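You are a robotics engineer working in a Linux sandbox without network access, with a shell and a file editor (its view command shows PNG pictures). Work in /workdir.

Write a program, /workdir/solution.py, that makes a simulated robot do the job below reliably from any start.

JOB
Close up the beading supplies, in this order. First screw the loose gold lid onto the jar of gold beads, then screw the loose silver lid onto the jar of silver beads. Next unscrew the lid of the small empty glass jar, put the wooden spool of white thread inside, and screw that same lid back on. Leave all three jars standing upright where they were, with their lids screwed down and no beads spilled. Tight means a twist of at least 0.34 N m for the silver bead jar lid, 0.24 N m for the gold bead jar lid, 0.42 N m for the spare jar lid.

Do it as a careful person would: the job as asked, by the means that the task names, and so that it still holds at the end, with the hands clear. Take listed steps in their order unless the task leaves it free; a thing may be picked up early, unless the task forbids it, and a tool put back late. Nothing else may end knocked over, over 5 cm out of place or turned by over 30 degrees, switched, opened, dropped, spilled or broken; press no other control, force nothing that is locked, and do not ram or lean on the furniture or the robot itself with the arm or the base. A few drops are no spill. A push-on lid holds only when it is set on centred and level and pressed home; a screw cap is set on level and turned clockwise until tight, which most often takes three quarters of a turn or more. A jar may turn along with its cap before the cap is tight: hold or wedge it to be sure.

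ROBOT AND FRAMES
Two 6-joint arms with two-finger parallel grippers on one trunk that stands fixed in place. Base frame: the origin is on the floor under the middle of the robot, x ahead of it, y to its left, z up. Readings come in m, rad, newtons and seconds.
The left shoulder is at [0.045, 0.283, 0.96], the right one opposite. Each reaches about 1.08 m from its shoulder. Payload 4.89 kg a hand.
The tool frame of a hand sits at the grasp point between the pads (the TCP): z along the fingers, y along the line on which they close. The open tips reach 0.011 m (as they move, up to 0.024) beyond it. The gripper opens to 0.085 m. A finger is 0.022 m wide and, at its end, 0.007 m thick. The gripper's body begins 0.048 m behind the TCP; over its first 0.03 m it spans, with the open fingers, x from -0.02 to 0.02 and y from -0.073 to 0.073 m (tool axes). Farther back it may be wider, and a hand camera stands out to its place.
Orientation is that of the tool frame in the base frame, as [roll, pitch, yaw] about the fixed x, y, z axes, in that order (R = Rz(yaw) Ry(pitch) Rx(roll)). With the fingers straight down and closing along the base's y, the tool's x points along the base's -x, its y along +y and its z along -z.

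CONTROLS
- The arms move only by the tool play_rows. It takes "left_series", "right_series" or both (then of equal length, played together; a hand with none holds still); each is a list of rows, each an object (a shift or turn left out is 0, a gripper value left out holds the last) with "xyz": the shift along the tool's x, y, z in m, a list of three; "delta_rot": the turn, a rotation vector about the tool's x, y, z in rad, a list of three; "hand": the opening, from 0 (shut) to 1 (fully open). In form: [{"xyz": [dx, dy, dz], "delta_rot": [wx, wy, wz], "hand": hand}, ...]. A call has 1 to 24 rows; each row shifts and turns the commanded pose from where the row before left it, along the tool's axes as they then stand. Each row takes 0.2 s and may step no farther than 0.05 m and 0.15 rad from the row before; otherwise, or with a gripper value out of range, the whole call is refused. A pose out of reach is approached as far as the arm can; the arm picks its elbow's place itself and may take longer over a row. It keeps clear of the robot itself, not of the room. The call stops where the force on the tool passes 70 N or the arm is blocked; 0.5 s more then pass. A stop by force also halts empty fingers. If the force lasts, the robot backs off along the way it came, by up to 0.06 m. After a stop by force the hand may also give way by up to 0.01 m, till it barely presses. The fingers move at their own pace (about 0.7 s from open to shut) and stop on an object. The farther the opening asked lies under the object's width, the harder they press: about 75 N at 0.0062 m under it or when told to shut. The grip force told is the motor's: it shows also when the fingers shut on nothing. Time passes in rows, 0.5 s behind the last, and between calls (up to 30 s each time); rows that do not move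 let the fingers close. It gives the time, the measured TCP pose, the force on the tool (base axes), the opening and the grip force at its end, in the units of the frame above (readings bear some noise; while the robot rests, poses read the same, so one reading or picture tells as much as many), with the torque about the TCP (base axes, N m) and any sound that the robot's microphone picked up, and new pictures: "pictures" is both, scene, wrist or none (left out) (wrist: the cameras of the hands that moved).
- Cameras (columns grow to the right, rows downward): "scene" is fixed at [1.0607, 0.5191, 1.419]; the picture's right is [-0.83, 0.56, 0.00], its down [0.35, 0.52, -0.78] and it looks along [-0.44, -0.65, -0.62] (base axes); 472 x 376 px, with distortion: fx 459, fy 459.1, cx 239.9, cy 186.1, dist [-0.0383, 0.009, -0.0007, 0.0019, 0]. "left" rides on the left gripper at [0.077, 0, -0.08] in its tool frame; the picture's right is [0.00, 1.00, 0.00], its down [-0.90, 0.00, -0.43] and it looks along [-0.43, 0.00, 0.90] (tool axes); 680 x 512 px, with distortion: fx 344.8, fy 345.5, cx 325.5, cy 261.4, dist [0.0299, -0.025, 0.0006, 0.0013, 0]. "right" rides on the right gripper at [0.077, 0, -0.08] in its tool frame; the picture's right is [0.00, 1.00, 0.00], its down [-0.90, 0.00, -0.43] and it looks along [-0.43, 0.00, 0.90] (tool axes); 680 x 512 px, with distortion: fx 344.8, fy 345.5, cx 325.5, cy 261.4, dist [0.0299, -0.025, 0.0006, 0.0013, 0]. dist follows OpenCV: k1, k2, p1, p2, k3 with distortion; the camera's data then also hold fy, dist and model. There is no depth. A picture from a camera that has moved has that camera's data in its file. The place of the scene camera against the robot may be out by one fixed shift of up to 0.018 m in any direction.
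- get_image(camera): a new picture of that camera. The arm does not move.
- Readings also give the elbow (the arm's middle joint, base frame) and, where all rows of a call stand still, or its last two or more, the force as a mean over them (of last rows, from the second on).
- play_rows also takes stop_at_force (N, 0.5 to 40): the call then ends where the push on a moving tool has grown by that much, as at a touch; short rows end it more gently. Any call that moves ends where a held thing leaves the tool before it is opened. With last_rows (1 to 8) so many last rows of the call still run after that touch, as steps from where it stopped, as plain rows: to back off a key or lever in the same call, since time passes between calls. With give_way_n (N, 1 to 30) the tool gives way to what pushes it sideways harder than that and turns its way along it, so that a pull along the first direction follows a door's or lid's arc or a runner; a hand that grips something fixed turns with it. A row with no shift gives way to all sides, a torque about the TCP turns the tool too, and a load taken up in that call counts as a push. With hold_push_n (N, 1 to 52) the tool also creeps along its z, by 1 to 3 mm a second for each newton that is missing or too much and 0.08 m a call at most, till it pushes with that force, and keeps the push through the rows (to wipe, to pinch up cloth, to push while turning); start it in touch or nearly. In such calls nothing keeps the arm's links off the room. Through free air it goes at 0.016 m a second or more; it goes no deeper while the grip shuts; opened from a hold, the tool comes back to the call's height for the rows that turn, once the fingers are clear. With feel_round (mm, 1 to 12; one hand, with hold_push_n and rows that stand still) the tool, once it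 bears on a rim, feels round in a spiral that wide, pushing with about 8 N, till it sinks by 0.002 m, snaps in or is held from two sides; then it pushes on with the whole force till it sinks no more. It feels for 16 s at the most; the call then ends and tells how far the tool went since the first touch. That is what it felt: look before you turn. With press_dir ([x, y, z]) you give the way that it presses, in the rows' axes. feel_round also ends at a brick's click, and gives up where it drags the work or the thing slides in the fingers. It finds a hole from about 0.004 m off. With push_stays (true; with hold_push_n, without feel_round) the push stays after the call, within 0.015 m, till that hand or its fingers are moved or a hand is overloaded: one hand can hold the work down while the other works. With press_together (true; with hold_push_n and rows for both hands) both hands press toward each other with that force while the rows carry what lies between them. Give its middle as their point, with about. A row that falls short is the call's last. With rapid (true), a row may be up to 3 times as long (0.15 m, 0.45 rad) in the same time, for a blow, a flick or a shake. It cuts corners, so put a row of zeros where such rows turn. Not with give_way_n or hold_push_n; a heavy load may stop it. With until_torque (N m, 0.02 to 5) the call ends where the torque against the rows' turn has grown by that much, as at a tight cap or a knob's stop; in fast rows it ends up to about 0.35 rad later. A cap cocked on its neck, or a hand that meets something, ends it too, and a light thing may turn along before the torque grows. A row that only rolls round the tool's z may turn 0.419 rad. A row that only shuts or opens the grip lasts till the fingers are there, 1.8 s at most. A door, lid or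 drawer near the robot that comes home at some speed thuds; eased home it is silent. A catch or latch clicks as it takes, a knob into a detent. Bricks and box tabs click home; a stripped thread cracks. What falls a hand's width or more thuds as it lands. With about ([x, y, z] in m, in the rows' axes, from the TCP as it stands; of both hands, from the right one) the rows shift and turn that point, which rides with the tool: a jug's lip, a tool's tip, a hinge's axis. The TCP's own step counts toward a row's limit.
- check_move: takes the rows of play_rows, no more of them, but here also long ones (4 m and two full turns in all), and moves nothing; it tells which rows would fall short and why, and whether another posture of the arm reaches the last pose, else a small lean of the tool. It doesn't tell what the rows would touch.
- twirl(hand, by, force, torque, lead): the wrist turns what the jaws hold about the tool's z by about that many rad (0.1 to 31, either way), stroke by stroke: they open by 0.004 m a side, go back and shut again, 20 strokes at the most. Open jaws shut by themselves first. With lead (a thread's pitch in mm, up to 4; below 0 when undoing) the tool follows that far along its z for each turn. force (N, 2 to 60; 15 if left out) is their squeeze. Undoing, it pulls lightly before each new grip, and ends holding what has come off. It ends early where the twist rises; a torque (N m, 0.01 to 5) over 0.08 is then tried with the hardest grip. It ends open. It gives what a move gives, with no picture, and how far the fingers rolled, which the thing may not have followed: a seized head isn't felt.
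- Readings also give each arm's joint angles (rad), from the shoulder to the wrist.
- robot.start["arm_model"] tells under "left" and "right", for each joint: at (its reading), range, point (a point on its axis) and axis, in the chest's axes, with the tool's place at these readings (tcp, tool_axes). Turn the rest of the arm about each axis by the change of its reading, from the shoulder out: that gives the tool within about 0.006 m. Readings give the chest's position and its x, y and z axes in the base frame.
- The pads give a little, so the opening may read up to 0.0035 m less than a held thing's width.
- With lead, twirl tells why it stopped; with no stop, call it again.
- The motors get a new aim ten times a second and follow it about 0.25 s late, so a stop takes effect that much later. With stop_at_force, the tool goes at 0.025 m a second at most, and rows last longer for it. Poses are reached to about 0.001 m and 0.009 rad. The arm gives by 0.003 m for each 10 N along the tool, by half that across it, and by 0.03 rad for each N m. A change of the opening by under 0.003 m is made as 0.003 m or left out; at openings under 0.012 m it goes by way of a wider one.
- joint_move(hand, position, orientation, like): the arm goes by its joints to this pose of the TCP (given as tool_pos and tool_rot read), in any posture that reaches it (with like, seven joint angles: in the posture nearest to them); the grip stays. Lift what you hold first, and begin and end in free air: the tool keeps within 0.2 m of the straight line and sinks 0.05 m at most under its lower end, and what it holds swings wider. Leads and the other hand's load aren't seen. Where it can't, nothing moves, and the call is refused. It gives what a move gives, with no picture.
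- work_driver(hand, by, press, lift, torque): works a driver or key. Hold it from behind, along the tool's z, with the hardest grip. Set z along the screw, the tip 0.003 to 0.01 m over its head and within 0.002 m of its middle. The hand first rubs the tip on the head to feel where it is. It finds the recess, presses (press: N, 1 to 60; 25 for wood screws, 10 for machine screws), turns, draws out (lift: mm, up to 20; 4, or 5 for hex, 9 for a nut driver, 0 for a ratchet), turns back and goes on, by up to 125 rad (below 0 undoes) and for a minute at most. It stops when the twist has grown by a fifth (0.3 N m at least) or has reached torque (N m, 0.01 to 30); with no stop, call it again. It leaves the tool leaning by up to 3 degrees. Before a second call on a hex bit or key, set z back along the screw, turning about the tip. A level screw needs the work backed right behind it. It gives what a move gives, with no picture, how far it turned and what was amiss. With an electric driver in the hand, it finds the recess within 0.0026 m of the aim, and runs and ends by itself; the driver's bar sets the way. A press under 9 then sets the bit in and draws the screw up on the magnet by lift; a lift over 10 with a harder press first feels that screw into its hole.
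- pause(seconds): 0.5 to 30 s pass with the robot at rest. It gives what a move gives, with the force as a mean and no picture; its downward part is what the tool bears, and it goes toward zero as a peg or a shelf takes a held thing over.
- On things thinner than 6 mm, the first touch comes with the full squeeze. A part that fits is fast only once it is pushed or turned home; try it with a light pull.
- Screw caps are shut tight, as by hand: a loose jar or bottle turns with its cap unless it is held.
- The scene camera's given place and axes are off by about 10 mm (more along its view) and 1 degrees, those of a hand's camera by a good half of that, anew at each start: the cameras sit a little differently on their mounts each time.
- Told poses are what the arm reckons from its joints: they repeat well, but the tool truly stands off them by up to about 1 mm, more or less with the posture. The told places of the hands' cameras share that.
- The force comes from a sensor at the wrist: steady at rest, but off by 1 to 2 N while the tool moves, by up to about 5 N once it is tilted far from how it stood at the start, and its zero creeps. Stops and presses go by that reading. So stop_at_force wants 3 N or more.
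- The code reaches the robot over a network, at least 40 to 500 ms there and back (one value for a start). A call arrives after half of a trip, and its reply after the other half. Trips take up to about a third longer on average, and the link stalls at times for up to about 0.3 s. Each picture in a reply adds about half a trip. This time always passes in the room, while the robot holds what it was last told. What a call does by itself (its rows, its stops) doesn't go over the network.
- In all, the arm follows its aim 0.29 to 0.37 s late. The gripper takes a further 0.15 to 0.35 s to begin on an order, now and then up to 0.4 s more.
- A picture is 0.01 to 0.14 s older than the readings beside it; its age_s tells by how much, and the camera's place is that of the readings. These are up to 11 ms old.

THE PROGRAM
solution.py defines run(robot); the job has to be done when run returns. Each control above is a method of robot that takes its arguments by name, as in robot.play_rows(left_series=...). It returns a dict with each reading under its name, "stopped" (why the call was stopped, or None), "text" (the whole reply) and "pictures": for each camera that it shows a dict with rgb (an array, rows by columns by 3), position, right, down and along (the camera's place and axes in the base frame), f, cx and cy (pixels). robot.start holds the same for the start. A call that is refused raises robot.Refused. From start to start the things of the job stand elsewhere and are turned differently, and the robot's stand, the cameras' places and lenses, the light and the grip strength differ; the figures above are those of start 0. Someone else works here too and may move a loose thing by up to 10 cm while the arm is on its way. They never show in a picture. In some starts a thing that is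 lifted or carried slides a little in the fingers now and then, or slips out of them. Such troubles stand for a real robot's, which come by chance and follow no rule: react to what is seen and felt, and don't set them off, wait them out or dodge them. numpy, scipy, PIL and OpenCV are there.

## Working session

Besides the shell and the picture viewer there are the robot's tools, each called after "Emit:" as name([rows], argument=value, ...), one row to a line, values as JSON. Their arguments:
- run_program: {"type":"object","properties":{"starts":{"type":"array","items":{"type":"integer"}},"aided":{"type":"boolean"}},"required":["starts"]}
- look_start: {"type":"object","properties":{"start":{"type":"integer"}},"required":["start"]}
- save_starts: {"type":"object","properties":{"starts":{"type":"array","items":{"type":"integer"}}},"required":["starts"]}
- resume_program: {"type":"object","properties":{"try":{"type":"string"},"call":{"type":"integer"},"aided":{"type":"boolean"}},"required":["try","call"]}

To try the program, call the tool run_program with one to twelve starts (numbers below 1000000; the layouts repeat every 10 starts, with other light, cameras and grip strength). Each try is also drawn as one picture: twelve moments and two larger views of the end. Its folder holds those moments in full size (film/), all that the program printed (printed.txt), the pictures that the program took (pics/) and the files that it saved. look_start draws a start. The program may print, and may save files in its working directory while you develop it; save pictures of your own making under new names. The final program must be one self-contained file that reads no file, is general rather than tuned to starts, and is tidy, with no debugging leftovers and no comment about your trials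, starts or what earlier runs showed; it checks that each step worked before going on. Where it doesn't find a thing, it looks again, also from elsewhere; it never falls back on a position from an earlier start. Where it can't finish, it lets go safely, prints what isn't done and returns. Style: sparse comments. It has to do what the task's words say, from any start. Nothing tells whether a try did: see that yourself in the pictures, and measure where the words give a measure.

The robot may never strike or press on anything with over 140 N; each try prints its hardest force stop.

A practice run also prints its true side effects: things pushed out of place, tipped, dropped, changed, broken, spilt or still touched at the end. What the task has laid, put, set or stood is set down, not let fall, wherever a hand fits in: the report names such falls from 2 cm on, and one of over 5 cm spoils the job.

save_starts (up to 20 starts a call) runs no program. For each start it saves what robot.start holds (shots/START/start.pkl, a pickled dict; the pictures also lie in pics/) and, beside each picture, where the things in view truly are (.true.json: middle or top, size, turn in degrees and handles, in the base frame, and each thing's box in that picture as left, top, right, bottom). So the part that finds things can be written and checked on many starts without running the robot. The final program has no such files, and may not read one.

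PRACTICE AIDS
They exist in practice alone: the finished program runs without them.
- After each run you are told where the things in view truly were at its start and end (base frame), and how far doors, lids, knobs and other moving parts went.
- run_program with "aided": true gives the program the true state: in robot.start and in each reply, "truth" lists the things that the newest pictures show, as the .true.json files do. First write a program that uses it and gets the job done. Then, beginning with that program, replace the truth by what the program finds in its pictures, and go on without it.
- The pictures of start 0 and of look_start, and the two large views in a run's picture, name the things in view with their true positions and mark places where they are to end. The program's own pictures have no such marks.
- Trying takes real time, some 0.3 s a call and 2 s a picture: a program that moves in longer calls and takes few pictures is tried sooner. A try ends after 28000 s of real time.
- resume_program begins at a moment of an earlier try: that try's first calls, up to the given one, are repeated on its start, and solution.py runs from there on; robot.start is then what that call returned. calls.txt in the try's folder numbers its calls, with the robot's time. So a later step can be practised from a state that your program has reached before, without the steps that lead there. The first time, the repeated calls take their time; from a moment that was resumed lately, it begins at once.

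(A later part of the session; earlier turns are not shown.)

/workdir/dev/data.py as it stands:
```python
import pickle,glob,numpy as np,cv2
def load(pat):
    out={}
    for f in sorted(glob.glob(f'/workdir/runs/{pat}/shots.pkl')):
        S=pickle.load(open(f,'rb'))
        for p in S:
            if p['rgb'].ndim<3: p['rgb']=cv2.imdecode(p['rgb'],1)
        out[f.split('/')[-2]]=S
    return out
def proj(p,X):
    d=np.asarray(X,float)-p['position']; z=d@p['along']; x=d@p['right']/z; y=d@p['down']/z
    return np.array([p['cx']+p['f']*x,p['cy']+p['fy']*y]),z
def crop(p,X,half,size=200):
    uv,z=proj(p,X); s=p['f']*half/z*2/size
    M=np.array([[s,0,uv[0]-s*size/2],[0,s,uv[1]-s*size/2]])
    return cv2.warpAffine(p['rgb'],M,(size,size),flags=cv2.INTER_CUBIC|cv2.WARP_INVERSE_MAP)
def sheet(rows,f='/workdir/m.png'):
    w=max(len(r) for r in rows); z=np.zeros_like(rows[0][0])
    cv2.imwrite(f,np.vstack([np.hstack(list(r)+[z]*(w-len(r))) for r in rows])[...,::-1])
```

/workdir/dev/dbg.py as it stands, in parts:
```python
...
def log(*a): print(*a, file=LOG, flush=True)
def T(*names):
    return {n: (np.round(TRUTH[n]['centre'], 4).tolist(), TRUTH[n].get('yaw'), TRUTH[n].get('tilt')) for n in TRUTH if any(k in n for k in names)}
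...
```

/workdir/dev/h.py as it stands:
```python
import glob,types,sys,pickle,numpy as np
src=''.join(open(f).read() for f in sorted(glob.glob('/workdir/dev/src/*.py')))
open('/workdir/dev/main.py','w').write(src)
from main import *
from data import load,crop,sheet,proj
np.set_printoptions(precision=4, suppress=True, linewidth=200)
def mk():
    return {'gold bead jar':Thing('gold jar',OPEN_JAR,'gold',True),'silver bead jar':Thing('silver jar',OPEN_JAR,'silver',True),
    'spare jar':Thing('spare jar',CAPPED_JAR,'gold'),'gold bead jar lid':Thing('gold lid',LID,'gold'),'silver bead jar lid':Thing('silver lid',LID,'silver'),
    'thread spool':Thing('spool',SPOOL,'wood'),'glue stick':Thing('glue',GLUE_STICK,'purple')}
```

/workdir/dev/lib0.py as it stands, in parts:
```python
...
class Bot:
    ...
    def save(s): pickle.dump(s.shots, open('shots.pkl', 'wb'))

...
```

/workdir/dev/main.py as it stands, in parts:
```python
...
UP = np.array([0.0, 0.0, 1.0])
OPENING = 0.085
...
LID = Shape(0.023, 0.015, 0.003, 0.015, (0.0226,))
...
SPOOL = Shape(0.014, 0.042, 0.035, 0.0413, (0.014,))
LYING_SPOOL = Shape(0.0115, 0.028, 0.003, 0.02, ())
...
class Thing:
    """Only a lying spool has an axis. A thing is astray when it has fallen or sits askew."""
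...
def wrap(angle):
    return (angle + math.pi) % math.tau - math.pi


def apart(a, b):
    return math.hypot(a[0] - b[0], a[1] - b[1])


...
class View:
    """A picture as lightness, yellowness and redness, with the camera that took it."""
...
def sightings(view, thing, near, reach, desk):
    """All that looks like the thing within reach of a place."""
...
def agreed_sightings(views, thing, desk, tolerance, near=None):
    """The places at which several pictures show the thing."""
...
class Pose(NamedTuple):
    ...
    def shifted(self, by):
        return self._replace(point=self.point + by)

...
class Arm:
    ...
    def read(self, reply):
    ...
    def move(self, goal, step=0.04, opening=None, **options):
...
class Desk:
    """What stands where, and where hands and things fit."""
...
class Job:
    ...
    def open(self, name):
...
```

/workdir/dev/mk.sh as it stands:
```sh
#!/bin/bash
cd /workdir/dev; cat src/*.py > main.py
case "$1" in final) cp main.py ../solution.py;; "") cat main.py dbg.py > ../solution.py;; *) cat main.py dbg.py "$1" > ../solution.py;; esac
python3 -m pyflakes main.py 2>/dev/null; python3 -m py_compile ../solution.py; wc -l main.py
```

View /workdir/m.png

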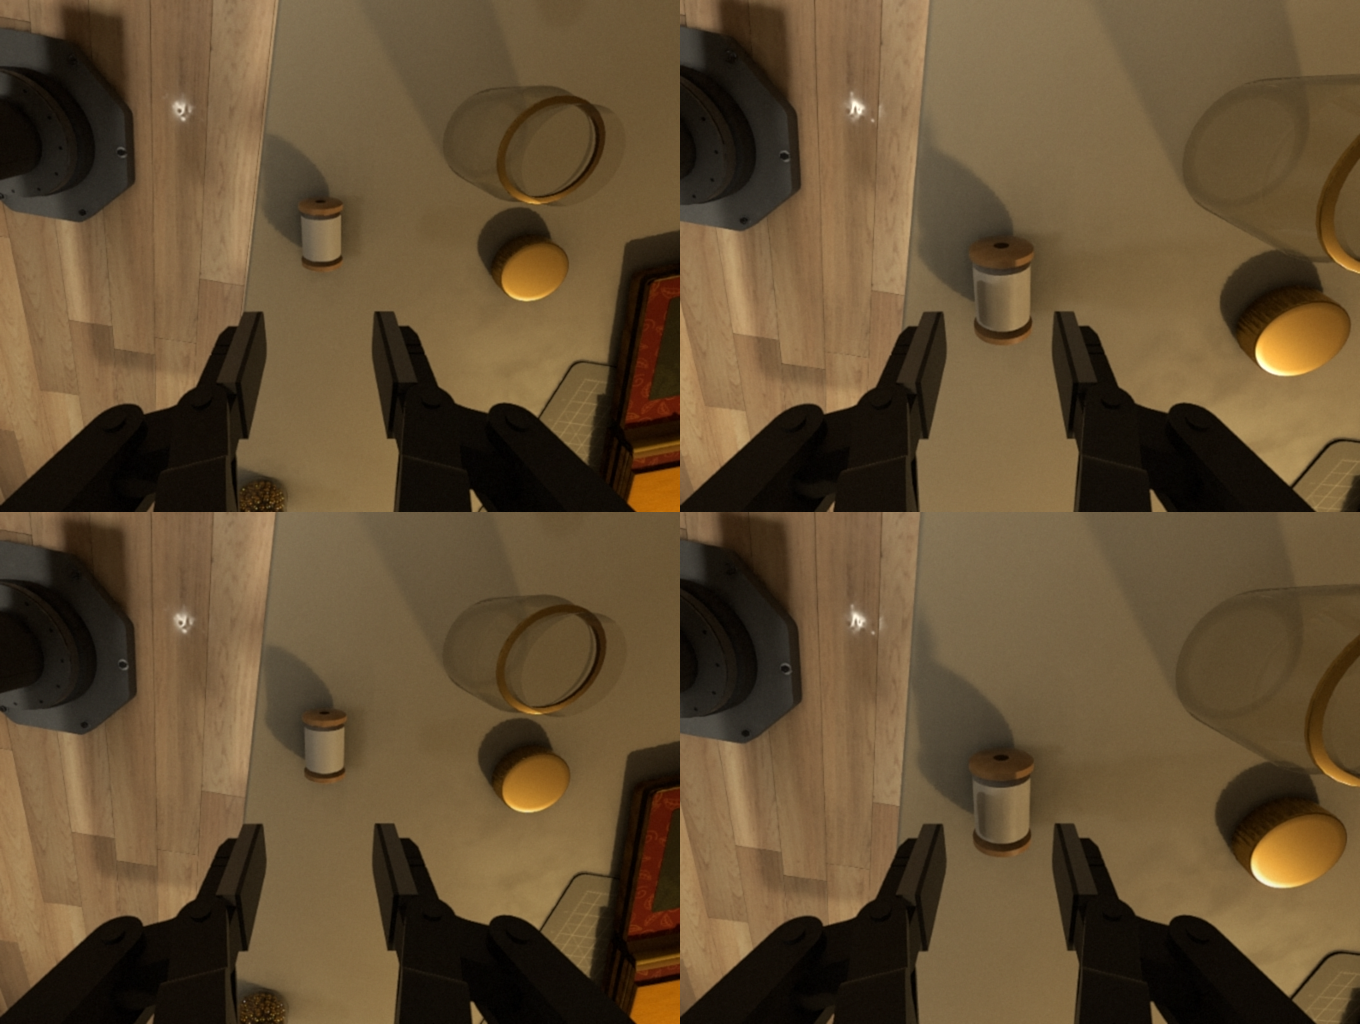

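```bash
cd /workdir/dev; sed -n 322,332p ../runs/012_start70/calls.txt | cut -c1-200; cat > x3.py <<'E'


def experiment(robot):
    arm = Arm(robot, 'left')
    for w in (0.014, 0.012, 0.0):
        r = robot.play_rows(left_series=[{'hand': w / OPENING}, {}, {}]); arm.read(r); print(w, arm.width, r['left_finger_force'], arm.pose)
    arm.move(arm.pose.shifted(0.03 * UP)); print(arm.width); robot.get_image(camera='left'); print(T('spool'))
    arm.move(arm.pose._replace(tilt=-0.6)); print(arm.width); robot.get_image(camera='left'); print(T('spool'))
E
./mk.sh x3.py; cd ../runs; for s in 61 63 67 69; do echo == $s; sed -n '/^DROP spool/,$p' 012_start$s/log.txt | grep -A1 "^TRUTH\|^>locate\|^!\|^>sight" | grep -v "^--\|#\|^>" | cut -c1-260 | sed 's/jar of//g' | head -16; done; echo == 68; sed -n '/^DROP gold/,$p' 012_start68/log.txt | grep -A1 "^TRUTH\|^>locate\|^!\|^>sight\|^>probe" | cut -c1-360 | head -40
```

```text
322 739.5 s play_rows
323 739.9 s get_image
324 744.4 s play_rows
325 744.8 s get_image
326 747.8 s play_rows
327 750.0 s play_rows
328 751.9 s play_rows
329 753.9 s play_rows
330 757.2 s play_rows
331 759.2 s play_rows
332 759.5 s get_image
1208 main.py
== 61
TRUTH {'thread spool': ([0.557, -0.213, 0.054], 18.0, 69), 'silver bead jar lid': ([0.777, -0.17, 0.829], -60.0, 0), 'gold bead jar lid': ([0.859, 0.019, 0.829], -138.0, 0), 'spare jar lid': ([0.851, 0.12, 0.757], -100.0, 0), 'ink pad lid': ([1.125, -0.475, 0.
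!stow_spool the spool slipped out of the fingers
   {' gold beads': [0.8595, 0.0184], ' silver beads': [0.7778, -0.1708], 'spare jar': [0.8015, 0.2018], 'spool': None, 'glue stick': [0.7711, 0.3228], "spare jar's lid": [0.8518, 0.1186]} 0.75
   {' gold beads': [0.8596, 0.0183], ' silver beads': [0.7774, -0.1703], 'spare jar': [0.8015, 0.2018], 'spool': [0.7765, -0.8263], 'glue stick': [0.7711, 0.3228], "spare jar's lid": [0.8517, 0.1187]} 0.75
!sight the spool is not where it was
!take the spool is not where it was
!turn_over the spool is not where it was
!stow_spool the spool is not where it was
   {' gold beads': [0.8597, 0.0183], ' silver beads': [0.7773, -0.1709], 'spare jar': [0.8015, 0.2018], 'spool': None, 'glue stick': [0.7711, 0.3233], "spare jar's lid": [0.8522, 0.1186]} 0.75
   {' gold beads': [0.8598, 0.0182], ' silver beads': [0.7771, -0.1705], 'spare jar': [0.8015, 0.2018], 'spool': [0.7784, -0.8238], 'glue stick': [0.7711, 0.3228], "spare jar's lid": [0.852, 0.1187]} 0.75
!sight the spool is not where it was
!take the spool is not where it was
!turn_over the spool is not where it was
!stow_spool the spool is not where it was
   {' gold beads': [0.8597, 0.0187], ' silver beads': [0.7776, -0.1706], 'spare jar': [0.8015, 0.2018], 'spool': None, 'glue stick': [0.7711, 0.3231], "spare jar's lid": [0.852, 0.1186]} 0.75
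   {' gold beads': [0.8596, 0.0186], ' silver beads': [0.7774, -0.1707], 'spare jar': [0.8015, 0.2018], 'spool': [0.7796, -0.8233], 'glue stick': [0.7712, 0.323], "spare jar's lid": [0.8517, 0.119]} 0.75
== 63
TRUTH {'thread spool': ([0.857, 0.326, 0.764], 3.0, 90), 'spare jar lid': ([0.853, 0.199, 0.757], 130.0, 0), 'gold bead jar lid': ([0.828, -0.037, 0.829], 89.0, 0), 'silver bead jar lid': ([0.75, 0.088, 0.829], 35.0, 0)}
!stow_spool the spool slipped out of the fingers
   {' gold beads': [0.8279, -0.0358], ' silver beads': [0.7506, 0.089], 'spare jar': [0.7994, 0.2906], 'spool': [0.8563, 0.3275], 'glue stick': [0.7689, 0.4101], "spare jar's lid": [0.8529, 0.2006]} 0.7501
!bring there is no way to bring the spool within reach
!turn_over there is no way to bring the spool within reach
!stow_spool there is no way to bring the spool within reach
   {' gold beads': [0.8275, -0.0362], ' silver beads': [0.75, 0.0893], 'spare jar': [0.7994, 0.2906], 'spool': [0.8568, 0.3262], 'glue stick': [0.7691, 0.4105], "spare jar's lid": [0.8533, 0.2003]} 0.7501
!take the fingers did not close on the spool
!carry the fingers did not close on the spool
!bring the fingers did not close on the spool
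!turn_over the fingers did not close on the spool
!stow_spool the fingers did not close on the spool
   {' gold beads': [0.8278, -0.0362], ' silver beads': [0.7504, 0.0893], 'spare jar': [0.7992, 0.2903], 'spool': [0.8543, 0.3286], 'glue stick': [0.7687, 0.4098], "spare jar's lid": [0.852, 0.2001]} 0.7501
!take the fingers did not close on the spool
!carry the fingers did not close on the spool
!bring the fingers did not close on the spool
== 67
TRUTH {'thread spool': ([0.783, 0.238, 0.764], -49.0, 90), 'gold bead jar lid': ([0.836, -0.118, 0.829], 154.0, 0), 'silver bead jar lid': ([0.714, 0.073, 0.829], 33.0, 0), 'spare jar lid': ([0.798, 0.32, 0.757], -158.0, 0), 'ink pad lid': ([1.075, -0.475, 0.7
!stow_spool the spool slipped out of the fingers
   {' gold beads': [0.8358, -0.1174], ' silver beads': [0.7126, 0.0729], 'spare jar': [0.7186, 0.2507], 'spool': [0.7815, 0.2388], 'glue stick': [0.6882, 0.37], "spare jar's lid": [0.7957, 0.32]} 0.7501
!take the fingers did not close on the spool
!carry the fingers did not close on the spool
!bring the fingers did not close on the spool
!turn_over the fingers did not close on the spool
!stow_spool the fingers did not close on the spool
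   {' gold beads': [0.8363, -0.1175], ' silver beads': [0.7124, 0.0732], 'spare jar': [0.7186, 0.2513], 'spool': [0.7794, 0.2416], 'glue stick': [0.6884, 0.3702], "spare jar's lid": [0.7959, 0.3199]} 0.7501
!bring there is no way to bring the spool within reach
!turn_over there is no way to bring the spool within reach
!stow_spool there is no way to bring the spool within reach
   {' gold beads': [0.8364, -0.1175], ' silver beads': [0.7124, 0.073], 'spare jar': [0.7186, 0.2503], 'spool': [0.7788, 0.2417], 'glue stick': [0.6886, 0.3691], "spare jar's lid": [0.796, 0.3194]} 0.7501
!bring there is no way to bring the spool within reach
!turn_over there is no way to bring the spool within reach
!stow_spool there is no way to bring the spool within reach
== 69
TRUTH {'thread spool': ([0.672, 0.322, 0.764], -169.0, 90), 'spare jar lid': ([0.714, 0.261, 0.757], 30.0, 180), 'silver bead jar lid': ([0.832, -0.123, 0.829], 9.0, 0), 'gold bead jar lid': ([0.673, -0.086, 0.829], 7.0, 0), 'ink pad lid': ([1.075, -0.525, 0.7
!stow_spool the spool slipped out of the fingers
   {' gold beads': [0.6726, -0.0864], ' silver beads': [0.8322, -0.123], 'spare jar': [0.7507, 0.3071], 'spool': [0.6735, 0.3222], 'glue stick': [0.7209, 0.427], "spare jar's lid": [0.7145, 0.2612]} 0.7506999999999999
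!sight the spool is not where it was
!take the spool is not where it was
!carry the spool is not where it was
!bring the spool is not where it was
!turn_over the spool is not where it was
!stow_spool the spool is not where it was
   {' gold beads': [0.6727, -0.0864], ' silver beads': [0.8327, -0.1231], 'spare jar': [0.7507, 0.3071], 'spool': [0.6733, 0.3221], 'glue stick': [0.7205, 0.427], "spare jar's lid": [0.7147, 0.2613]} 0.7506999999999999
!sight the spool is not where it was
!take the spool is not where it was
!carry the spool is not where it was
!bring the spool is not where it was
!turn_over the spool is not where it was
!stow_spool the spool is not where it was
== 68
TRUTH {'thread spool': ([0.696, 0.274, 0.771], -154.0, 0), 'gold bead jar lid': ([0.779, 0.021, 0.774], 67.0, 110), 'silver bead jar lid': ([0.75, -0.317, 0.757], -90.0, 0), 'spare jar lid': ([0.8, 0.183, 0.829], -90.0, 0)}
   #89 194s/303 r play3 [] p=[0.7422 0.0401 0.8946] yaw=3.05 F=[0.8, 1.2, -0.2] Mz=-0.02 w=0.0397  
!start_thread the gold lid slipped out of the fingers
!close the gold lid slipped out of the fingers
>withdraw []
--
>locate []
   {'jar of gold beads': [0.777, 0.0815], 'jar of silver beads': [0.7736, -0.0208], 'spare jar': [0.799, 0.1822], 'spool': [0.6959, 0.2735], 'gold lid': [0.9945, 0.4785], 'silver lid': [0.7478, -0.3168], 'glue stick': [0.7695, 0.3026]} 0.7502
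--
>probe ['', '', '']
>bring ['gold lid', '']
--
>sight ['left', 'gold lid']
   #117 image 36 left
--
>sight ['left', 'gold lid']
   #120 image 37 left
!sight the gold lid is not where it was
!take the gold lid is not where it was
!carry the gold lid is not where it was
!bring the gold lid is not where it was
!right_lid the gold lid is not where it was
!close the gold lid is not where it was
>withdraw []
--
>locate []
   {'jar of gold beads': [0.7768, 0.0813], 'jar of silver beads': [0.7731, -0.0206], 'spare jar': [0.7996, 0.1825], 'spool': [0.6958, 0.2737], 'gold lid': [0.9943, 0.4785], 'silver lid': [0.7482, -0.3166], 'glue stick': [0.7695, 0.3024]} 0.7502
--
>probe ['', '', '']
>bring ['gold lid', '']
--
>sight ['left', 'gold lid']
   #142 image 46 left
--
>sight ['left', 'gold lid']
   #144 image 47 left
!sight the gold lid is not where it was
!take the gold lid is not where it was
!carry the gold lid is not where it was
!bring the gold lid is not where it was
```

Emit:
resume_program(try="012_start70", call=327, aided=true)

```text
start 70: the program ran to its end; ended at 759 s after 7 calls; force stops 0; side effects: thread spool is still touched; picture: runs/013_start70/film.png
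truly, at the start (base frame, m): gold bead jar middle [0.706, -0.158, 0.791], turned 86.0 degrees; silver bead jar middle [0.887, -0.289, 0.791], turned -68.0 degrees; spare jar middle [0.8, 0.218, 0.791], turned -90.0 degrees; thread spool middle [0.72, 0.099, 0.771], turned 18.0 degrees; spare jar lid middle [0.8, 0.218, 0.829], turned -90.0 degrees; silver bead jar lid middle [0.75, -0.282, 0.757], turned -90.0 degrees; glue stick middle [0.77, 0.338, 0.798], turned -90.0 degrees; gold bead jar lid middle [0.75, -0.082, 0.757], turned -90.0 degrees
truly, at the end (base frame, m): gold bead jar middle [0.706, -0.157, 0.791], turned 86.0 degrees; silver bead jar middle [0.886, -0.289, 0.791], turned -68.0 degrees; spare jar middle [0.8, 0.217, 0.791], turned -91.0 degrees; thread spool middle [0.716, 0.134, 0.795], turned -5.0 degrees; spare jar lid middle [0.86, 0.141, 0.757], turned -141.0 degrees; glue stick middle [0.77, 0.338, 0.798], turned -90.0 degrees; gold bead jar lid middle [0.706, -0.157, 0.829], turned 7.0 degrees; red album page middle [1.044, 0.113, 0.766], turned to 180.5 degrees (shut 0.0, open 180.0); album cover middle [1.042, 0.113, 0.756], turned to 180.5 degrees (shut 0.0, open 180.0); paper bag album middle [1.106, -0.03, 0.767], turned -66.0 degrees; olive album page middle [1.107, -0.033, 0.773], turned to -0.0 degrees (shut 0.0, open 180.0); striped album page middle [1.11, -0.033, 0.782], turned to -0.0 degrees (shut 0.0, open 180.0); brown album page middle [1.108, -0.033, 0.764], turned to -0.0 degrees (shut 0.0, open 180.0)
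truly, parts that move: red album page turns from 0 (shut) to 180 (open) degrees: 180.5 at the start, 180.5 to 180.5 on the way, 180.5 at the end; album cover turns from 0 (shut) to 180 (open) degrees: 180.5 at the start, 180.5 to 180.5 on the way, 180.5 at the end; striped album page turns from 0 (shut) to 180 (open) degrees: -0 at the start, -0 to -0 on the way, -0 at the end; olive album page turns from 0 (shut) to 180 (open) degrees: -0 at the start, -0 to -0 on the way, -0 at the end; brown album page turns from 0 (shut) to 180 (open) degrees: -0 at the start, -0 to -0 on the way, -0 at the end
0.014 0.0165 16.9 Pose(point=array([0.7153, 0.1392, 0.7768]), yaw=-1.3716388024566024, tilt=-0.007000152118570159)
0.012 0.0165 22.3 Pose(point=array([0.7153, 0.1392, 0.7768]), yaw=-1.371651987530642, tilt=-0.009000195576846217)
0.0 0.0165 59.2 Pose(point=array([0.7153, 0.1392, 0.7768]), yaw=-1.371651987530642, tilt=-0.009000195576846217)
0.0165
{'thread spool': ([0.714, 0.14, 0.794], 11.0, 90)}
0.0165
{'thread spool': ([0.716, 0.134, 0.795], -5.0, 124)}
```

```bash
cd /workdir/dev; python3 - <<'E'
from h import *
from PIL import Image
S=load('012_start68')['012_start68']
for i,p in enumerate(S[:40]):
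    if i>=24: print(i,p['cam'],p['tag'],p['truth'].get('gold bead jar lid',{}).get('centre'),p['truth'].get('gold bead jar lid',{}).get('tilt'))
ims=[cv2.resize(S[i]['rgb'],(680,512)) for i in (27,31,35,37)]
Image.fromarray(np.vstack([np.hstack(ims[:2]),np.hstack(ims[2:])])).save('/workdir/m.png')
E
sed -n '/^DROP gold/,/^>survey/p' ../runs/012_start68/log.txt | cut -c1-170
```

```text
24 right sight:jar of gold beads [0.75, -0.117, 0.757] 0
25 right sight:gold lid [0.75, -0.117, 0.757] 0
26 right sight:gold lid [0.75, -0.117, 0.757] 0
27 scene start_thread:jar of gold beads,gold lid [0.779, 0.021, 0.774] 110
28 left survey: [0.779, 0.021, 0.774] 110
29 left survey: [0.779, 0.021, 0.774] 110
30 left survey: [0.779, 0.021, 0.774] 110
31 left survey: [0.779, 0.021, 0.774] 110
32 right survey: [0.779, 0.021, 0.774] 110
33 right survey: [0.779, 0.021, 0.774] 110
34 right survey: [0.779, 0.021, 0.774] 110
35 right survey: [0.779, 0.021, 0.774] 110
36 left sight:gold lid [0.779, 0.021, 0.774] 110
37 left sight:gold lid [0.779, 0.021, 0.774] 110
38 left survey: [0.779, 0.021, 0.774] 110
39 left survey: [0.779, 0.021, 0.774] 110
DROP gold lid 0.7489327461842777
   #87 192s/298 r play4 [] p=[0.7423 0.04   0.8948] yaw=3.05 F=[1.0, 0.8, -0.3] Mz=-0.02 w=0.0549  
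   #88 image 27 scene
TRUTH {'thread spool': ([0.696, 0.274, 0.771], -154.0, 0), 'gold bead jar lid': ([0.779, 0.021, 0.774], 67.0, 110), 'silver bead jar lid': ([0.75, -0.317, 0.757], -90.0, 
   #89 194s/303 r play3 [] p=[0.7422 0.0401 0.8946] yaw=3.05 F=[0.8, 1.2, -0.2] Mz=-0.02 w=0.0397  
!start_thread the gold lid slipped out of the fingers
!close the gold lid slipped out of the fingers
>withdraw []
   #90 196s/306 r play3 [] p=[0.7423 0.0401 0.8946] yaw=3.05 F=[1.0, 0.9, -0.4] Mz=-0.02 w=0.0555  
   #91 198s/311 r play8 [] p=[ 0.7492 -0.117   0.8926] yaw=2.01 F=[0.5, 0.8, -0.4] Mz=0.0 w=0.0555  
   #92 202s/319 r play15 [] p=[ 0.5593 -0.5186  1.0532] yaw=-0.01 F=[0.2, 0.8, 0.1] Mz=-0.01 w=0.0555  
   #93 204s/322 l play3 [] p=[0.7652 0.0844 0.7944] yaw=2.94 F=[4.0, 0.8, 2.0] Mz=-0.17 w=0.0691  
   #94 205s/324 l play3 [] p=[0.7375 0.0898 0.7943] yaw=2.94 F=[4.9, 0.7, 2.3] Mz=-0.19 w=0.0691  
   #95 207s/326 l play5 [] p=[0.737  0.0898 0.899 ] yaw=2.94 F=[4.7, 0.7, 2.1] Mz=-0.19 w=0.0691  
   #96 210s/329 l play10 [] p=[0.64   0.4203 1.0498] yaw=2.64 F=[3.6, 0.4, 2.8] Mz=-0.24 w=0.0691  
   #97 213s/333 l join0 [] p=[0.5602 0.5199 1.0502] yaw=-0.00 F=[-0.8, -0.1, -0.2] Mz=0.02 w=0.0691  
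>survey []
```

View /workdir/m.png

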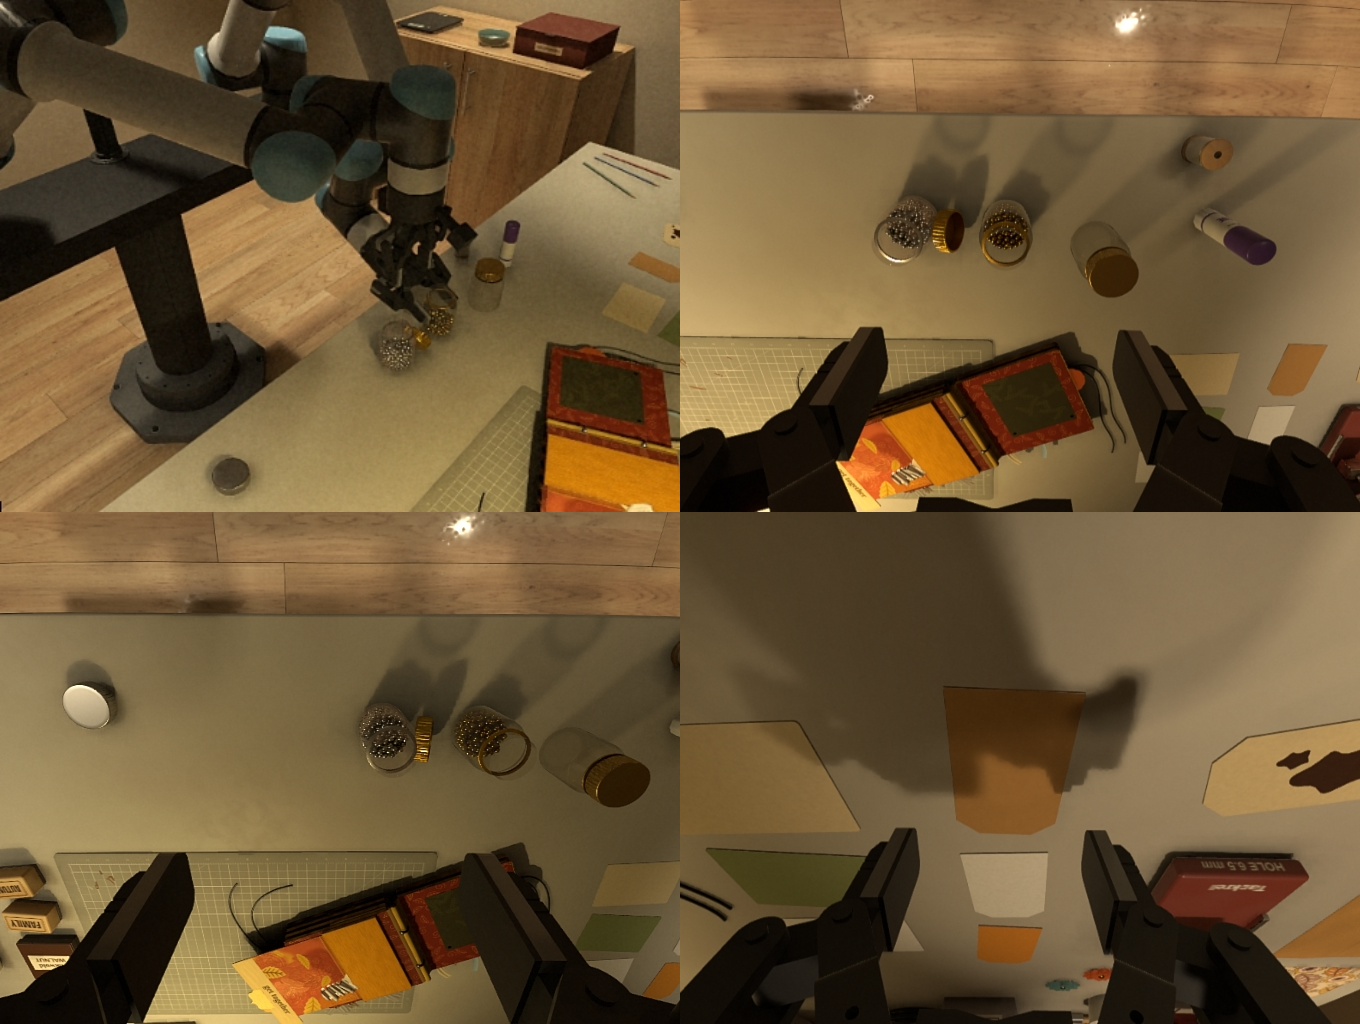

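```bash
cd /workdir/dev; cat > t11.py <<'E'
from h import *
import re
rows=[]; 
for name,S in load('012*').items():
    L=open(f'../runs/{name}/log.txt').read()
    ms=re.findall(r">calibrate \['(\w+)'\].*?\n   \[([-\d. e]+)\]\n",L,re.S); M={h:np.array(m.split(),float) for h,m in ms}
    desk=Desk([]); row=[]
    for i,p in enumerate(S):
        t=p['truth'].get('thread spool')
        if p['tag']=='sight:spool' and t and t['tilt']>60 and t['centre'][2]>0.7:
            v=View(p['cam'],p,M[p['cam']]); f=sightings(v,Thing('s',LYING_SPOOL,'wood'),t['centre'][:2],0.012,desk)
            print(name[-2:],i,t['centre'],t['yaw'],[(round(x.score,2),((x.point[:2]-t['centre'][:2])*1000).round(0).tolist(),round(math.degrees(wrap(2*(x.axis-math.radians(t['yaw']+90)))/2))) for x in f])
            if len(row)<6: row.append(crop(p,t['centre'],0.05))
    if row: rows.append(row)
sheet(rows)
E
python3 t11.py
```

```text
Traceback (most recent call last):
  File "/workdir/dev/t11.py", line 11, in <module>
    v=View(p['cam'],p,M[p['cam']]); f=sightings(v,Thing('s',LYING_SPOOL,'wood'),t['centre'][:2],0.012,desk)
                      ~^^^^^^^^^^
KeyError: 'scene'
```

View /workdir/m.png

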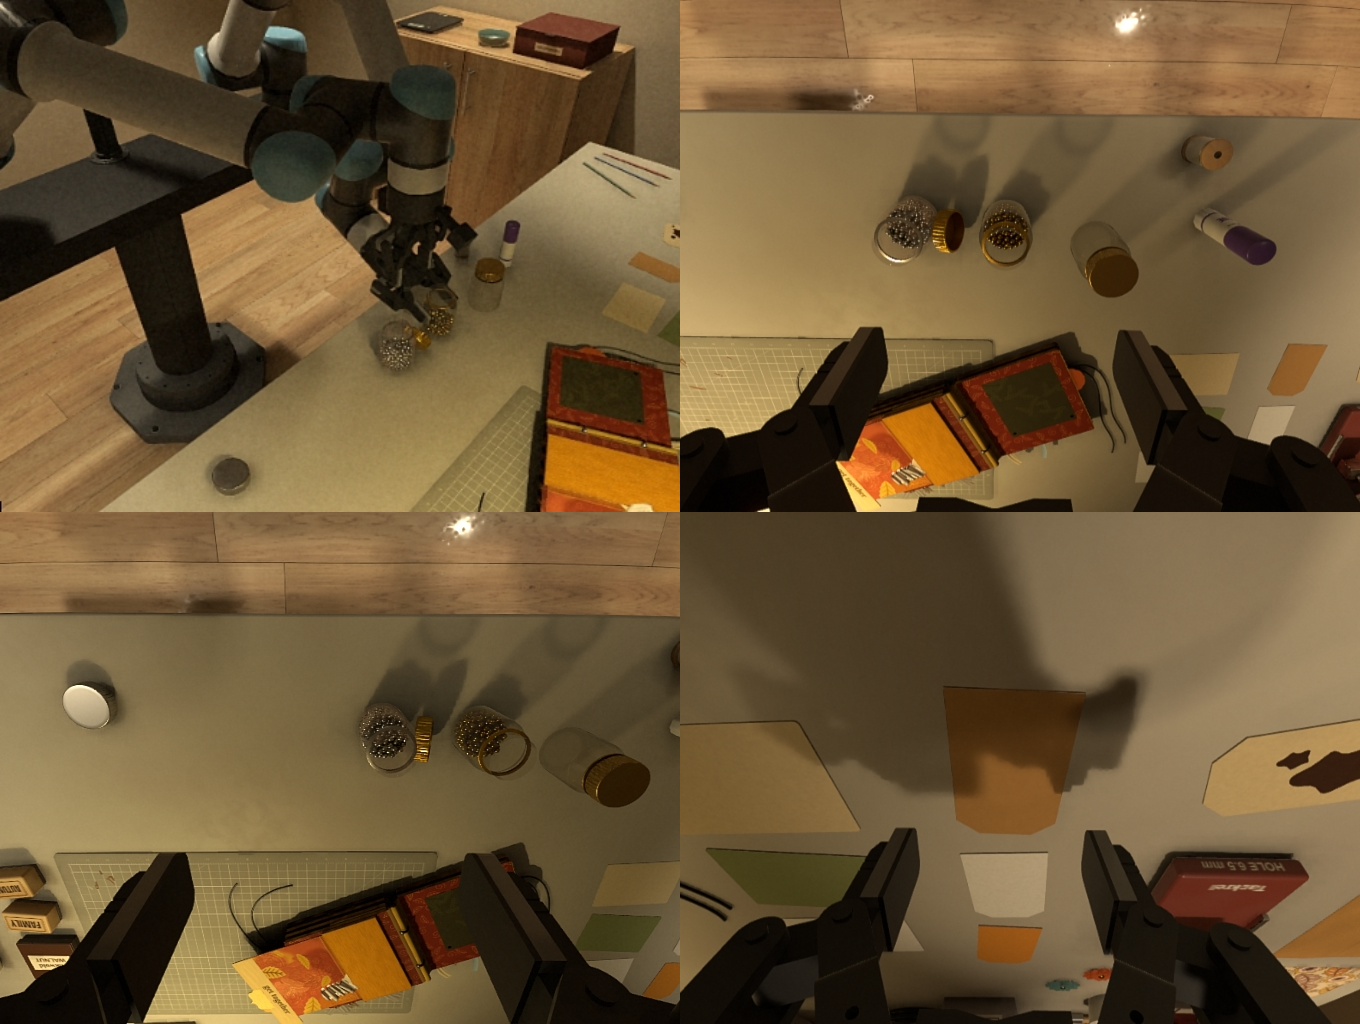

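```bash
cd /workdir/dev; sed -i "s/if p\['tag'\]=='sight:spool' and/if p['tag']=='sight:spool' and p['cam']!='scene' and/" t11.py; python3 t11.py
```

```text
62 65 [0.815, -0.077, 0.764] 6.0 [(np.float32(0.94), [0.0, -2.0], 5)]
62 66 [0.815, -0.077, 0.764] 6.0 [(np.float32(0.86), [2.0, -2.0], 5)]
62 76 [0.818, -0.077, 0.764] -169.0 [(np.float32(0.94), [2.0, 0.0], 0)]
62 77 [0.818, -0.077, 0.764] -169.0 [(np.float32(0.89), [-2.0, -2.0], 0)]
62 87 [0.819, -0.076, 0.764] -169.0 [(np.float32(0.93), [0.0, -2.0], 0)]
62 88 [0.819, -0.076, 0.764] -169.0 [(np.float32(0.93), [0.0, -2.0], 0)]
62 98 [0.82, -0.076, 0.764] -170.0 [(np.float32(0.91), [-2.0, -2.0], 1)]
62 99 [0.82, -0.076, 0.764] -170.0 [(np.float32(0.9), [0.0, -2.0], 1)]
62 109 [0.82, -0.076, 0.764] -169.0 [(np.float32(0.93), [0.0, -2.0], 0)]
62 110 [0.82, -0.076, 0.764] -169.0 [(np.float32(0.92), [0.0, -2.0], 0)]
63 70 [0.857, 0.326, 0.764] 3.0 [(np.float32(0.84), [-2.0, 2.0], 8)]
63 71 [0.857, 0.326, 0.764] 3.0 [(np.float32(0.88), [-2.0, 2.0], 8)]
63 81 [0.855, 0.327, 0.764] -11.0 [(np.float32(0.9), [0.0, 2.0], 0)]
63 82 [0.855, 0.327, 0.764] -11.0 [(np.float32(0.91), [0.0, 4.0], 0)]
63 92 [0.854, 0.328, 0.764] -22.0 [(np.float32(0.86), [0.0, -2.0], -1)]
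63 93 [0.854, 0.328, 0.764] -22.0 [(np.float32(0.9), [-2.0, -2.0], -1)]
63 103 [0.853, 0.327, 0.764] -33.0 [(np.float32(0.83), [0.0, -2.0], 10)]
63 104 [0.853, 0.327, 0.764] -33.0 [(np.float32(0.89), [-2.0, -2.0], -1)]
64 71 [0.868, 0.36, 0.764] -12.0 [(np.float32(0.88), [0.0, 2.0], 1)]
64 72 [0.868, 0.36, 0.764] -12.0 [(np.float32(0.86), [4.0, 2.0], 1)]
64 82 [0.868, 0.361, 0.764] -22.0 [(np.float32(0.89), [2.0, 0.0], -1)]
64 83 [0.868, 0.361, 0.764] -22.0 [(np.float32(0.86), [0.0, 2.0], -1)]
64 93 [0.87, 0.359, 0.764] -34.0 [(np.float32(0.88), [2.0, 0.0], 0)]
64 94 [0.87, 0.359, 0.764] -34.0 [(np.float32(0.85), [2.0, 2.0], 0)]
64 104 [0.871, 0.359, 0.764] -34.0 [(np.float32(0.89), [2.0, 0.0], 0)]
64 105 [0.871, 0.359, 0.764] -34.0 [(np.float32(0.85), [4.0, 0.0], 0)]
66 67 [0.77, -0.074, 0.764] 137.0 [(np.float32(0.95), [2.0, 0.0], -2)]
66 68 [0.77, -0.074, 0.764] 137.0 [(np.float32(0.91), [2.0, 0.0], -2)]
66 78 [0.77, -0.074, 0.764] 135.0 [(np.float32(0.93), [2.0, 0.0], 0)]
66 79 [0.77, -0.074, 0.764] 135.0 [(np.float32(0.93), [2.0, 0.0], 0)]
66 89 [0.77, -0.074, 0.764] 135.0 [(np.float32(0.94), [2.0, 0.0], 0)]
66 90 [0.77, -0.074, 0.764] 135.0 [(np.float32(0.95), [2.0, 0.0], 0)]
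66 100 [0.772, -0.075, 0.764] 134.0 [(np.float32(0.91), [2.0, 0.0], 1)]
66 101 [0.772, -0.075, 0.764] 134.0 [(np.float32(0.96), [2.0, 0.0], 1)]
66 111 [0.771, -0.075, 0.764] 136.0 [(np.float32(0.94), [2.0, 0.0], -1)]
66 112 [0.771, -0.075, 0.764] 136.0 [(np.float32(0.9), [2.0, 0.0], -1)]
67 61 [0.783, 0.238, 0.764] -49.0 [(np.float32(0.89), [0.0, 0.0], 4)]
67 62 [0.783, 0.238, 0.764] -49.0 [(np.float32(0.96), [0.0, 0.0], 4)]
69 54 [0.672, 0.322, 0.764] -169.0 [(np.float32(0.87), [2.0, -4.0], 0)]
69 55 [0.672, 0.322, 0.764] -169.0 [(np.float32(0.84), [8.0, -6.0], 11)]
69 65 [0.672, 0.322, 0.764] -169.0 [(np.float32(0.85), [2.0, -4.0], 0)]
69 66 [0.672, 0.322, 0.764] -169.0 [(np.float32(0.83), [8.0, -6.0], 11)]
69 76 [0.672, 0.322, 0.764] -169.0 [(np.float32(0.86), [2.0, -4.0], 0)]
69 77 [0.672, 0.322, 0.764] -169.0 [(np.float32(0.84), [4.0, -8.0], 0)]
69 87 [0.672, 0.322, 0.764] -169.0 [(np.float32(0.88), [2.0, -4.0], 0)]
69 88 [0.672, 0.322, 0.764] -169.0 [(np.float32(0.83), [4.0, -8.0], 0)]
69 98 [0.666, 0.06, 0.764] 10.0 [(np.float32(0.89), [2.0, -2.0], 1)]
69 99 [0.666, 0.06, 0.764] 10.0 [(np.float32(0.82), [2.0, -4.0], 1)]
70 63 [0.712, 0.141, 0.764] 12.0 [(np.float32(0.9), [-2.0, -2.0], -1)]
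70 64 [0.712, 0.141, 0.764] 12.0 [(np.float32(0.73), [2.0, -2.0], -1)]
70 74 [0.715, 0.141, 0.764] 11.0 [(np.float32(0.88), [-2.0, -2.0], 0)]
70 75 [0.715, 0.141, 0.764] 11.0 [(np.float32(0.75), [0.0, -2.0], 0)]
70 85 [0.717, 0.142, 0.764] 11.0 [(np.float32(0.9), [0.0, -2.0], 0)]
70 86 [0.717, 0.142, 0.764] 11.0 [(np.float32(0.73), [2.0, -2.0], 0)]
70 96 [0.719, 0.142, 0.764] 11.0 [(np.float32(0.9), [-2.0, -2.0], 0)]
70 97 [0.719, 0.142, 0.764] 11.0 [(np.float32(0.75), [2.0, -2.0], 0)]
70 107 [0.718, 0.142, 0.764] 10.0 [(np.float32(0.89), [-2.0, -2.0], 1)]
70 108 [0.718, 0.142, 0.764] 10.0 [(np.float32(0.76), [2.0, -2.0], 1)]
```

View /workdir/m.png

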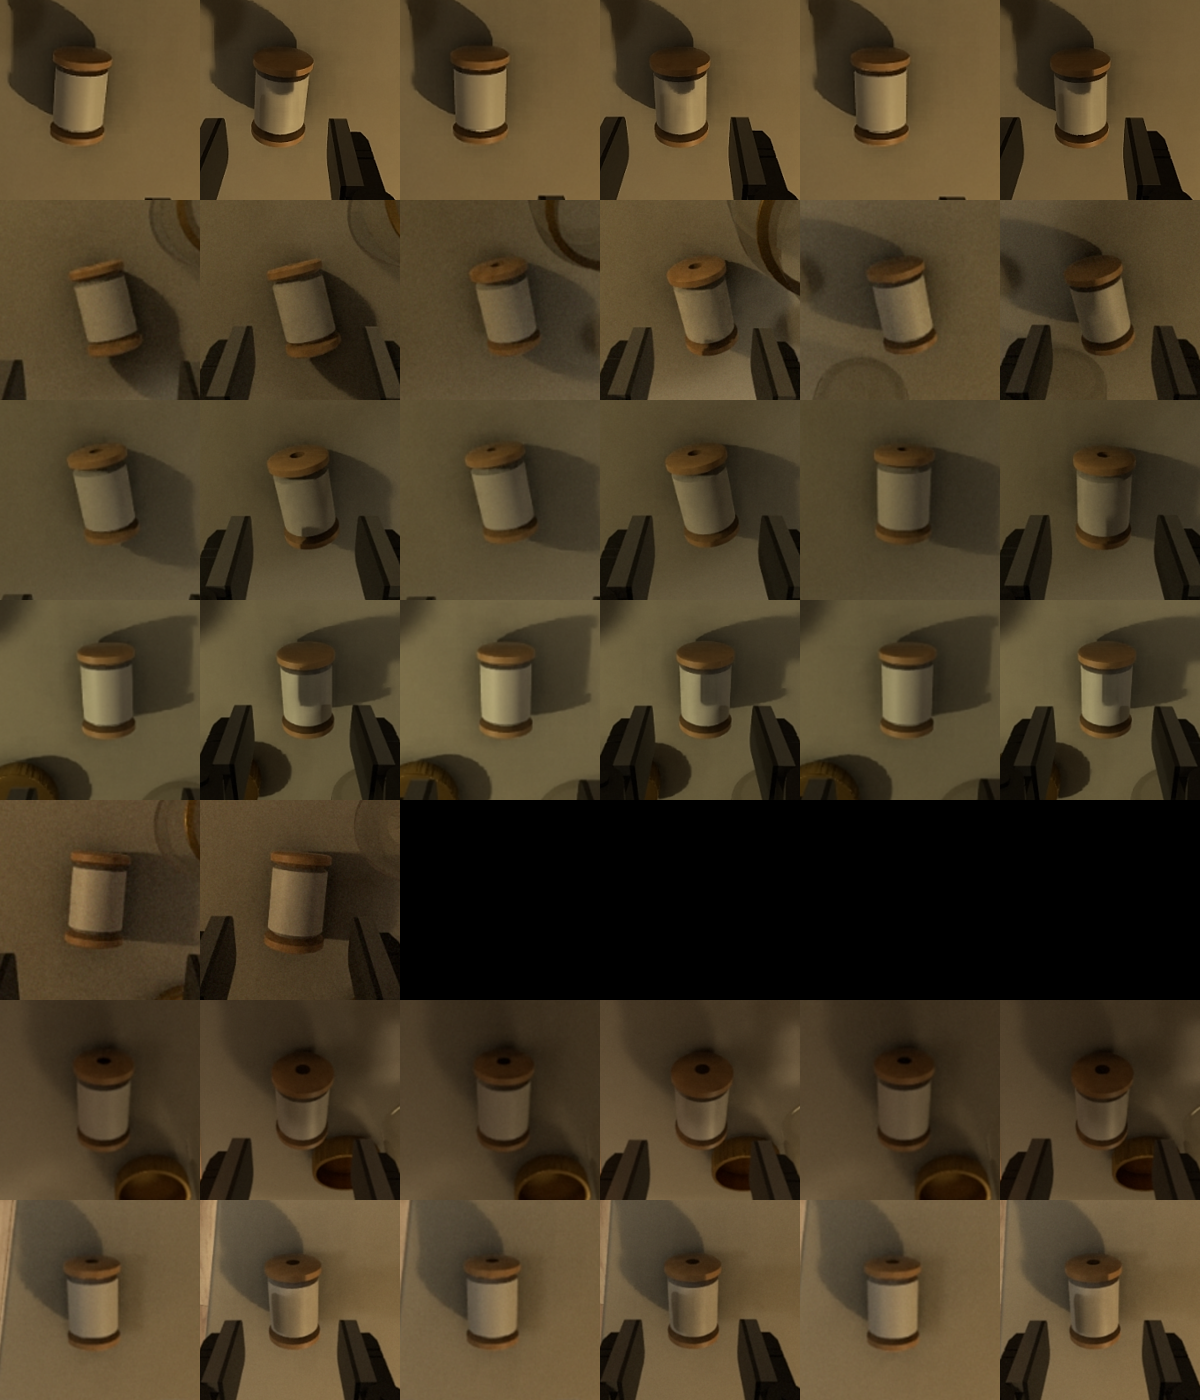

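```bash
cd /workdir/dev; cat > t12.py <<'E'
from h import *
import re,sys
from multiprocessing import Pool
NM={'gold lid':'gold bead jar lid','silver lid':'silver bead jar lid',"spare jar's lid":'spare jar lid','spool':'thread spool'}
def one(name):
    S=load(name)[name]; L=open(f'../runs/{name}/log.txt').read(); out=[]
    ms=re.findall(r">calibrate \['(\w+)'\].*?\n   \[([-\d. e]+)\]\n",L,re.S); M={h:np.array(m.split(),float) for h,m in ms}
    for m in re.finditer(r"\nDROP (.*) [\d.]+\n.*\n.*image (\d+) scene",L):
        what,i=m.group(1),int(m.group(2)); V=[]
        for p in S[i+1:]:
            if not p['tag'].startswith('survey'): break
            V.append(p)
        tr=V[-1]['truth']; T=mk(); things=[]
        for n,t in T.items():
            if n in tr and n!=NM[what] and 'lid' not in n: t.xy=np.array(tr[n]['centre'][:2]); things.append(t)
        desk=Desk(things); views=[View(p['cam'],p,M[p['cam']]) for p in V]
        for shape in ([SPOOL,LYING_SPOOL] if what=='spool' else [LID]):
            th=Thing(what,shape,'wood' if what=='spool' else 'silver' if 'silver' in what else 'gold',astray=True)
            A=agreed_sightings(views,th,desk,0.008); keep=[]
            for a in A:
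                if all(apart(a.point,k.point)>0.02 for k in keep) and all(apart(a.point,t.xy)>0.03 for t in things): keep.append(a)
            t=tr[NM[what]]
            out.append(f"{name[-2:]} {what} {len(V)} {t['centre']} tilt {t['tilt']} {'L' if shape is LYING_SPOOL else ''} "+' '.join(f"{a.score:.2f}@{a.point[0]:.3f},{a.point[1]:.3f}" for a in keep[:4]))
    return '\n'.join(out)
with Pool(4) as P: print('\n'.join(P.map(one,sorted(d.split('/')[-1] for d in glob.glob('../runs/'+sys.argv[1]+'*')))))
E
nproc; python3 t12.py 012
```

```text
2
61 silver lid 8 [0.79, -0.25, 0.757] tilt 180  0.69@0.790,-0.250 0.36@0.769,-0.248
61 spool 8 [0.654, 0.148, 0.014] tilt 90  
61 spool 8 [0.654, 0.148, 0.014] tilt 90 L 
62 gold lid 8 [0.756, -0.21, 0.757] tilt 0  0.85@0.755,-0.210 0.13@0.993,0.431
62 spool 8 [0.815, -0.077, 0.764] tilt 90  
62 spool 8 [0.815, -0.077, 0.764] tilt 90 L 0.59@0.815,-0.076
63 silver lid 8 [0.734, -0.092, 0.757] tilt 0  0.46@0.733,-0.091 0.18@0.713,-0.084
63 spool 8 [0.857, 0.326, 0.764] tilt 90  
63 spool 8 [0.857, 0.326, 0.764] tilt 90 L 0.49@0.856,0.326
64 gold lid 8 [0.721, 0.052, 0.757] tilt 0  0.88@0.721,0.051 0.13@1.051,-0.414 0.12@0.996,0.526
64 spool 8 [0.868, 0.36, 0.764] tilt 90  
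64 spool 8 [0.868, 0.36, 0.764] tilt 90 L 0.53@0.868,0.361 0.16@0.679,0.271
65 gold lid 8 [0.816, -0.036, 0.757] tilt 0  0.80@0.815,-0.036 0.13@0.995,0.479
65 spool 8 [0.859, 0.392, 0.771] tilt 0  0.71@0.859,0.392
65 spool 8 [0.859, 0.392, 0.771] tilt 0 L 
66 silver lid 8 [0.745, -0.439, 0.757] tilt 0  0.58@0.744,-0.438 0.15@0.804,-0.163 0.15@0.861,-0.187 0.12@0.777,-0.156
66 spool 8 [0.77, -0.074, 0.764] tilt 90  
66 spool 8 [0.77, -0.074, 0.764] tilt 90 L 0.63@0.770,-0.072
67 silver lid 8 [0.663, -0.214, 0.757] tilt 0  0.48@0.662,-0.212 0.12@0.751,-0.078
67 spool 8 [0.783, 0.238, 0.764] tilt 90  0.18@1.064,-0.152
67 spool 8 [0.783, 0.238, 0.764] tilt 90 L 0.61@0.782,0.239
68 gold lid 8 [0.779, 0.021, 0.774] tilt 110  0.12@0.995,0.479 0.10@1.047,-0.483
69 spare jar's lid 8 [0.714, 0.261, 0.757] tilt 180  0.89@0.715,0.261 0.12@0.949,0.432
69 spool 8 [0.672, 0.322, 0.764] tilt 90  
69 spool 8 [0.672, 0.322, 0.764] tilt 90 L 0.62@0.673,0.322 0.21@0.689,0.286
70 gold lid 8 [0.748, -0.085, 0.757] tilt 0  0.82@0.746,-0.084 0.13@0.992,0.480
70 spool 8 [0.712, 0.141, 0.764] tilt 90  
70 spool 8 [0.712, 0.141, 0.764] tilt 90 L 0.72@0.710,0.141
```

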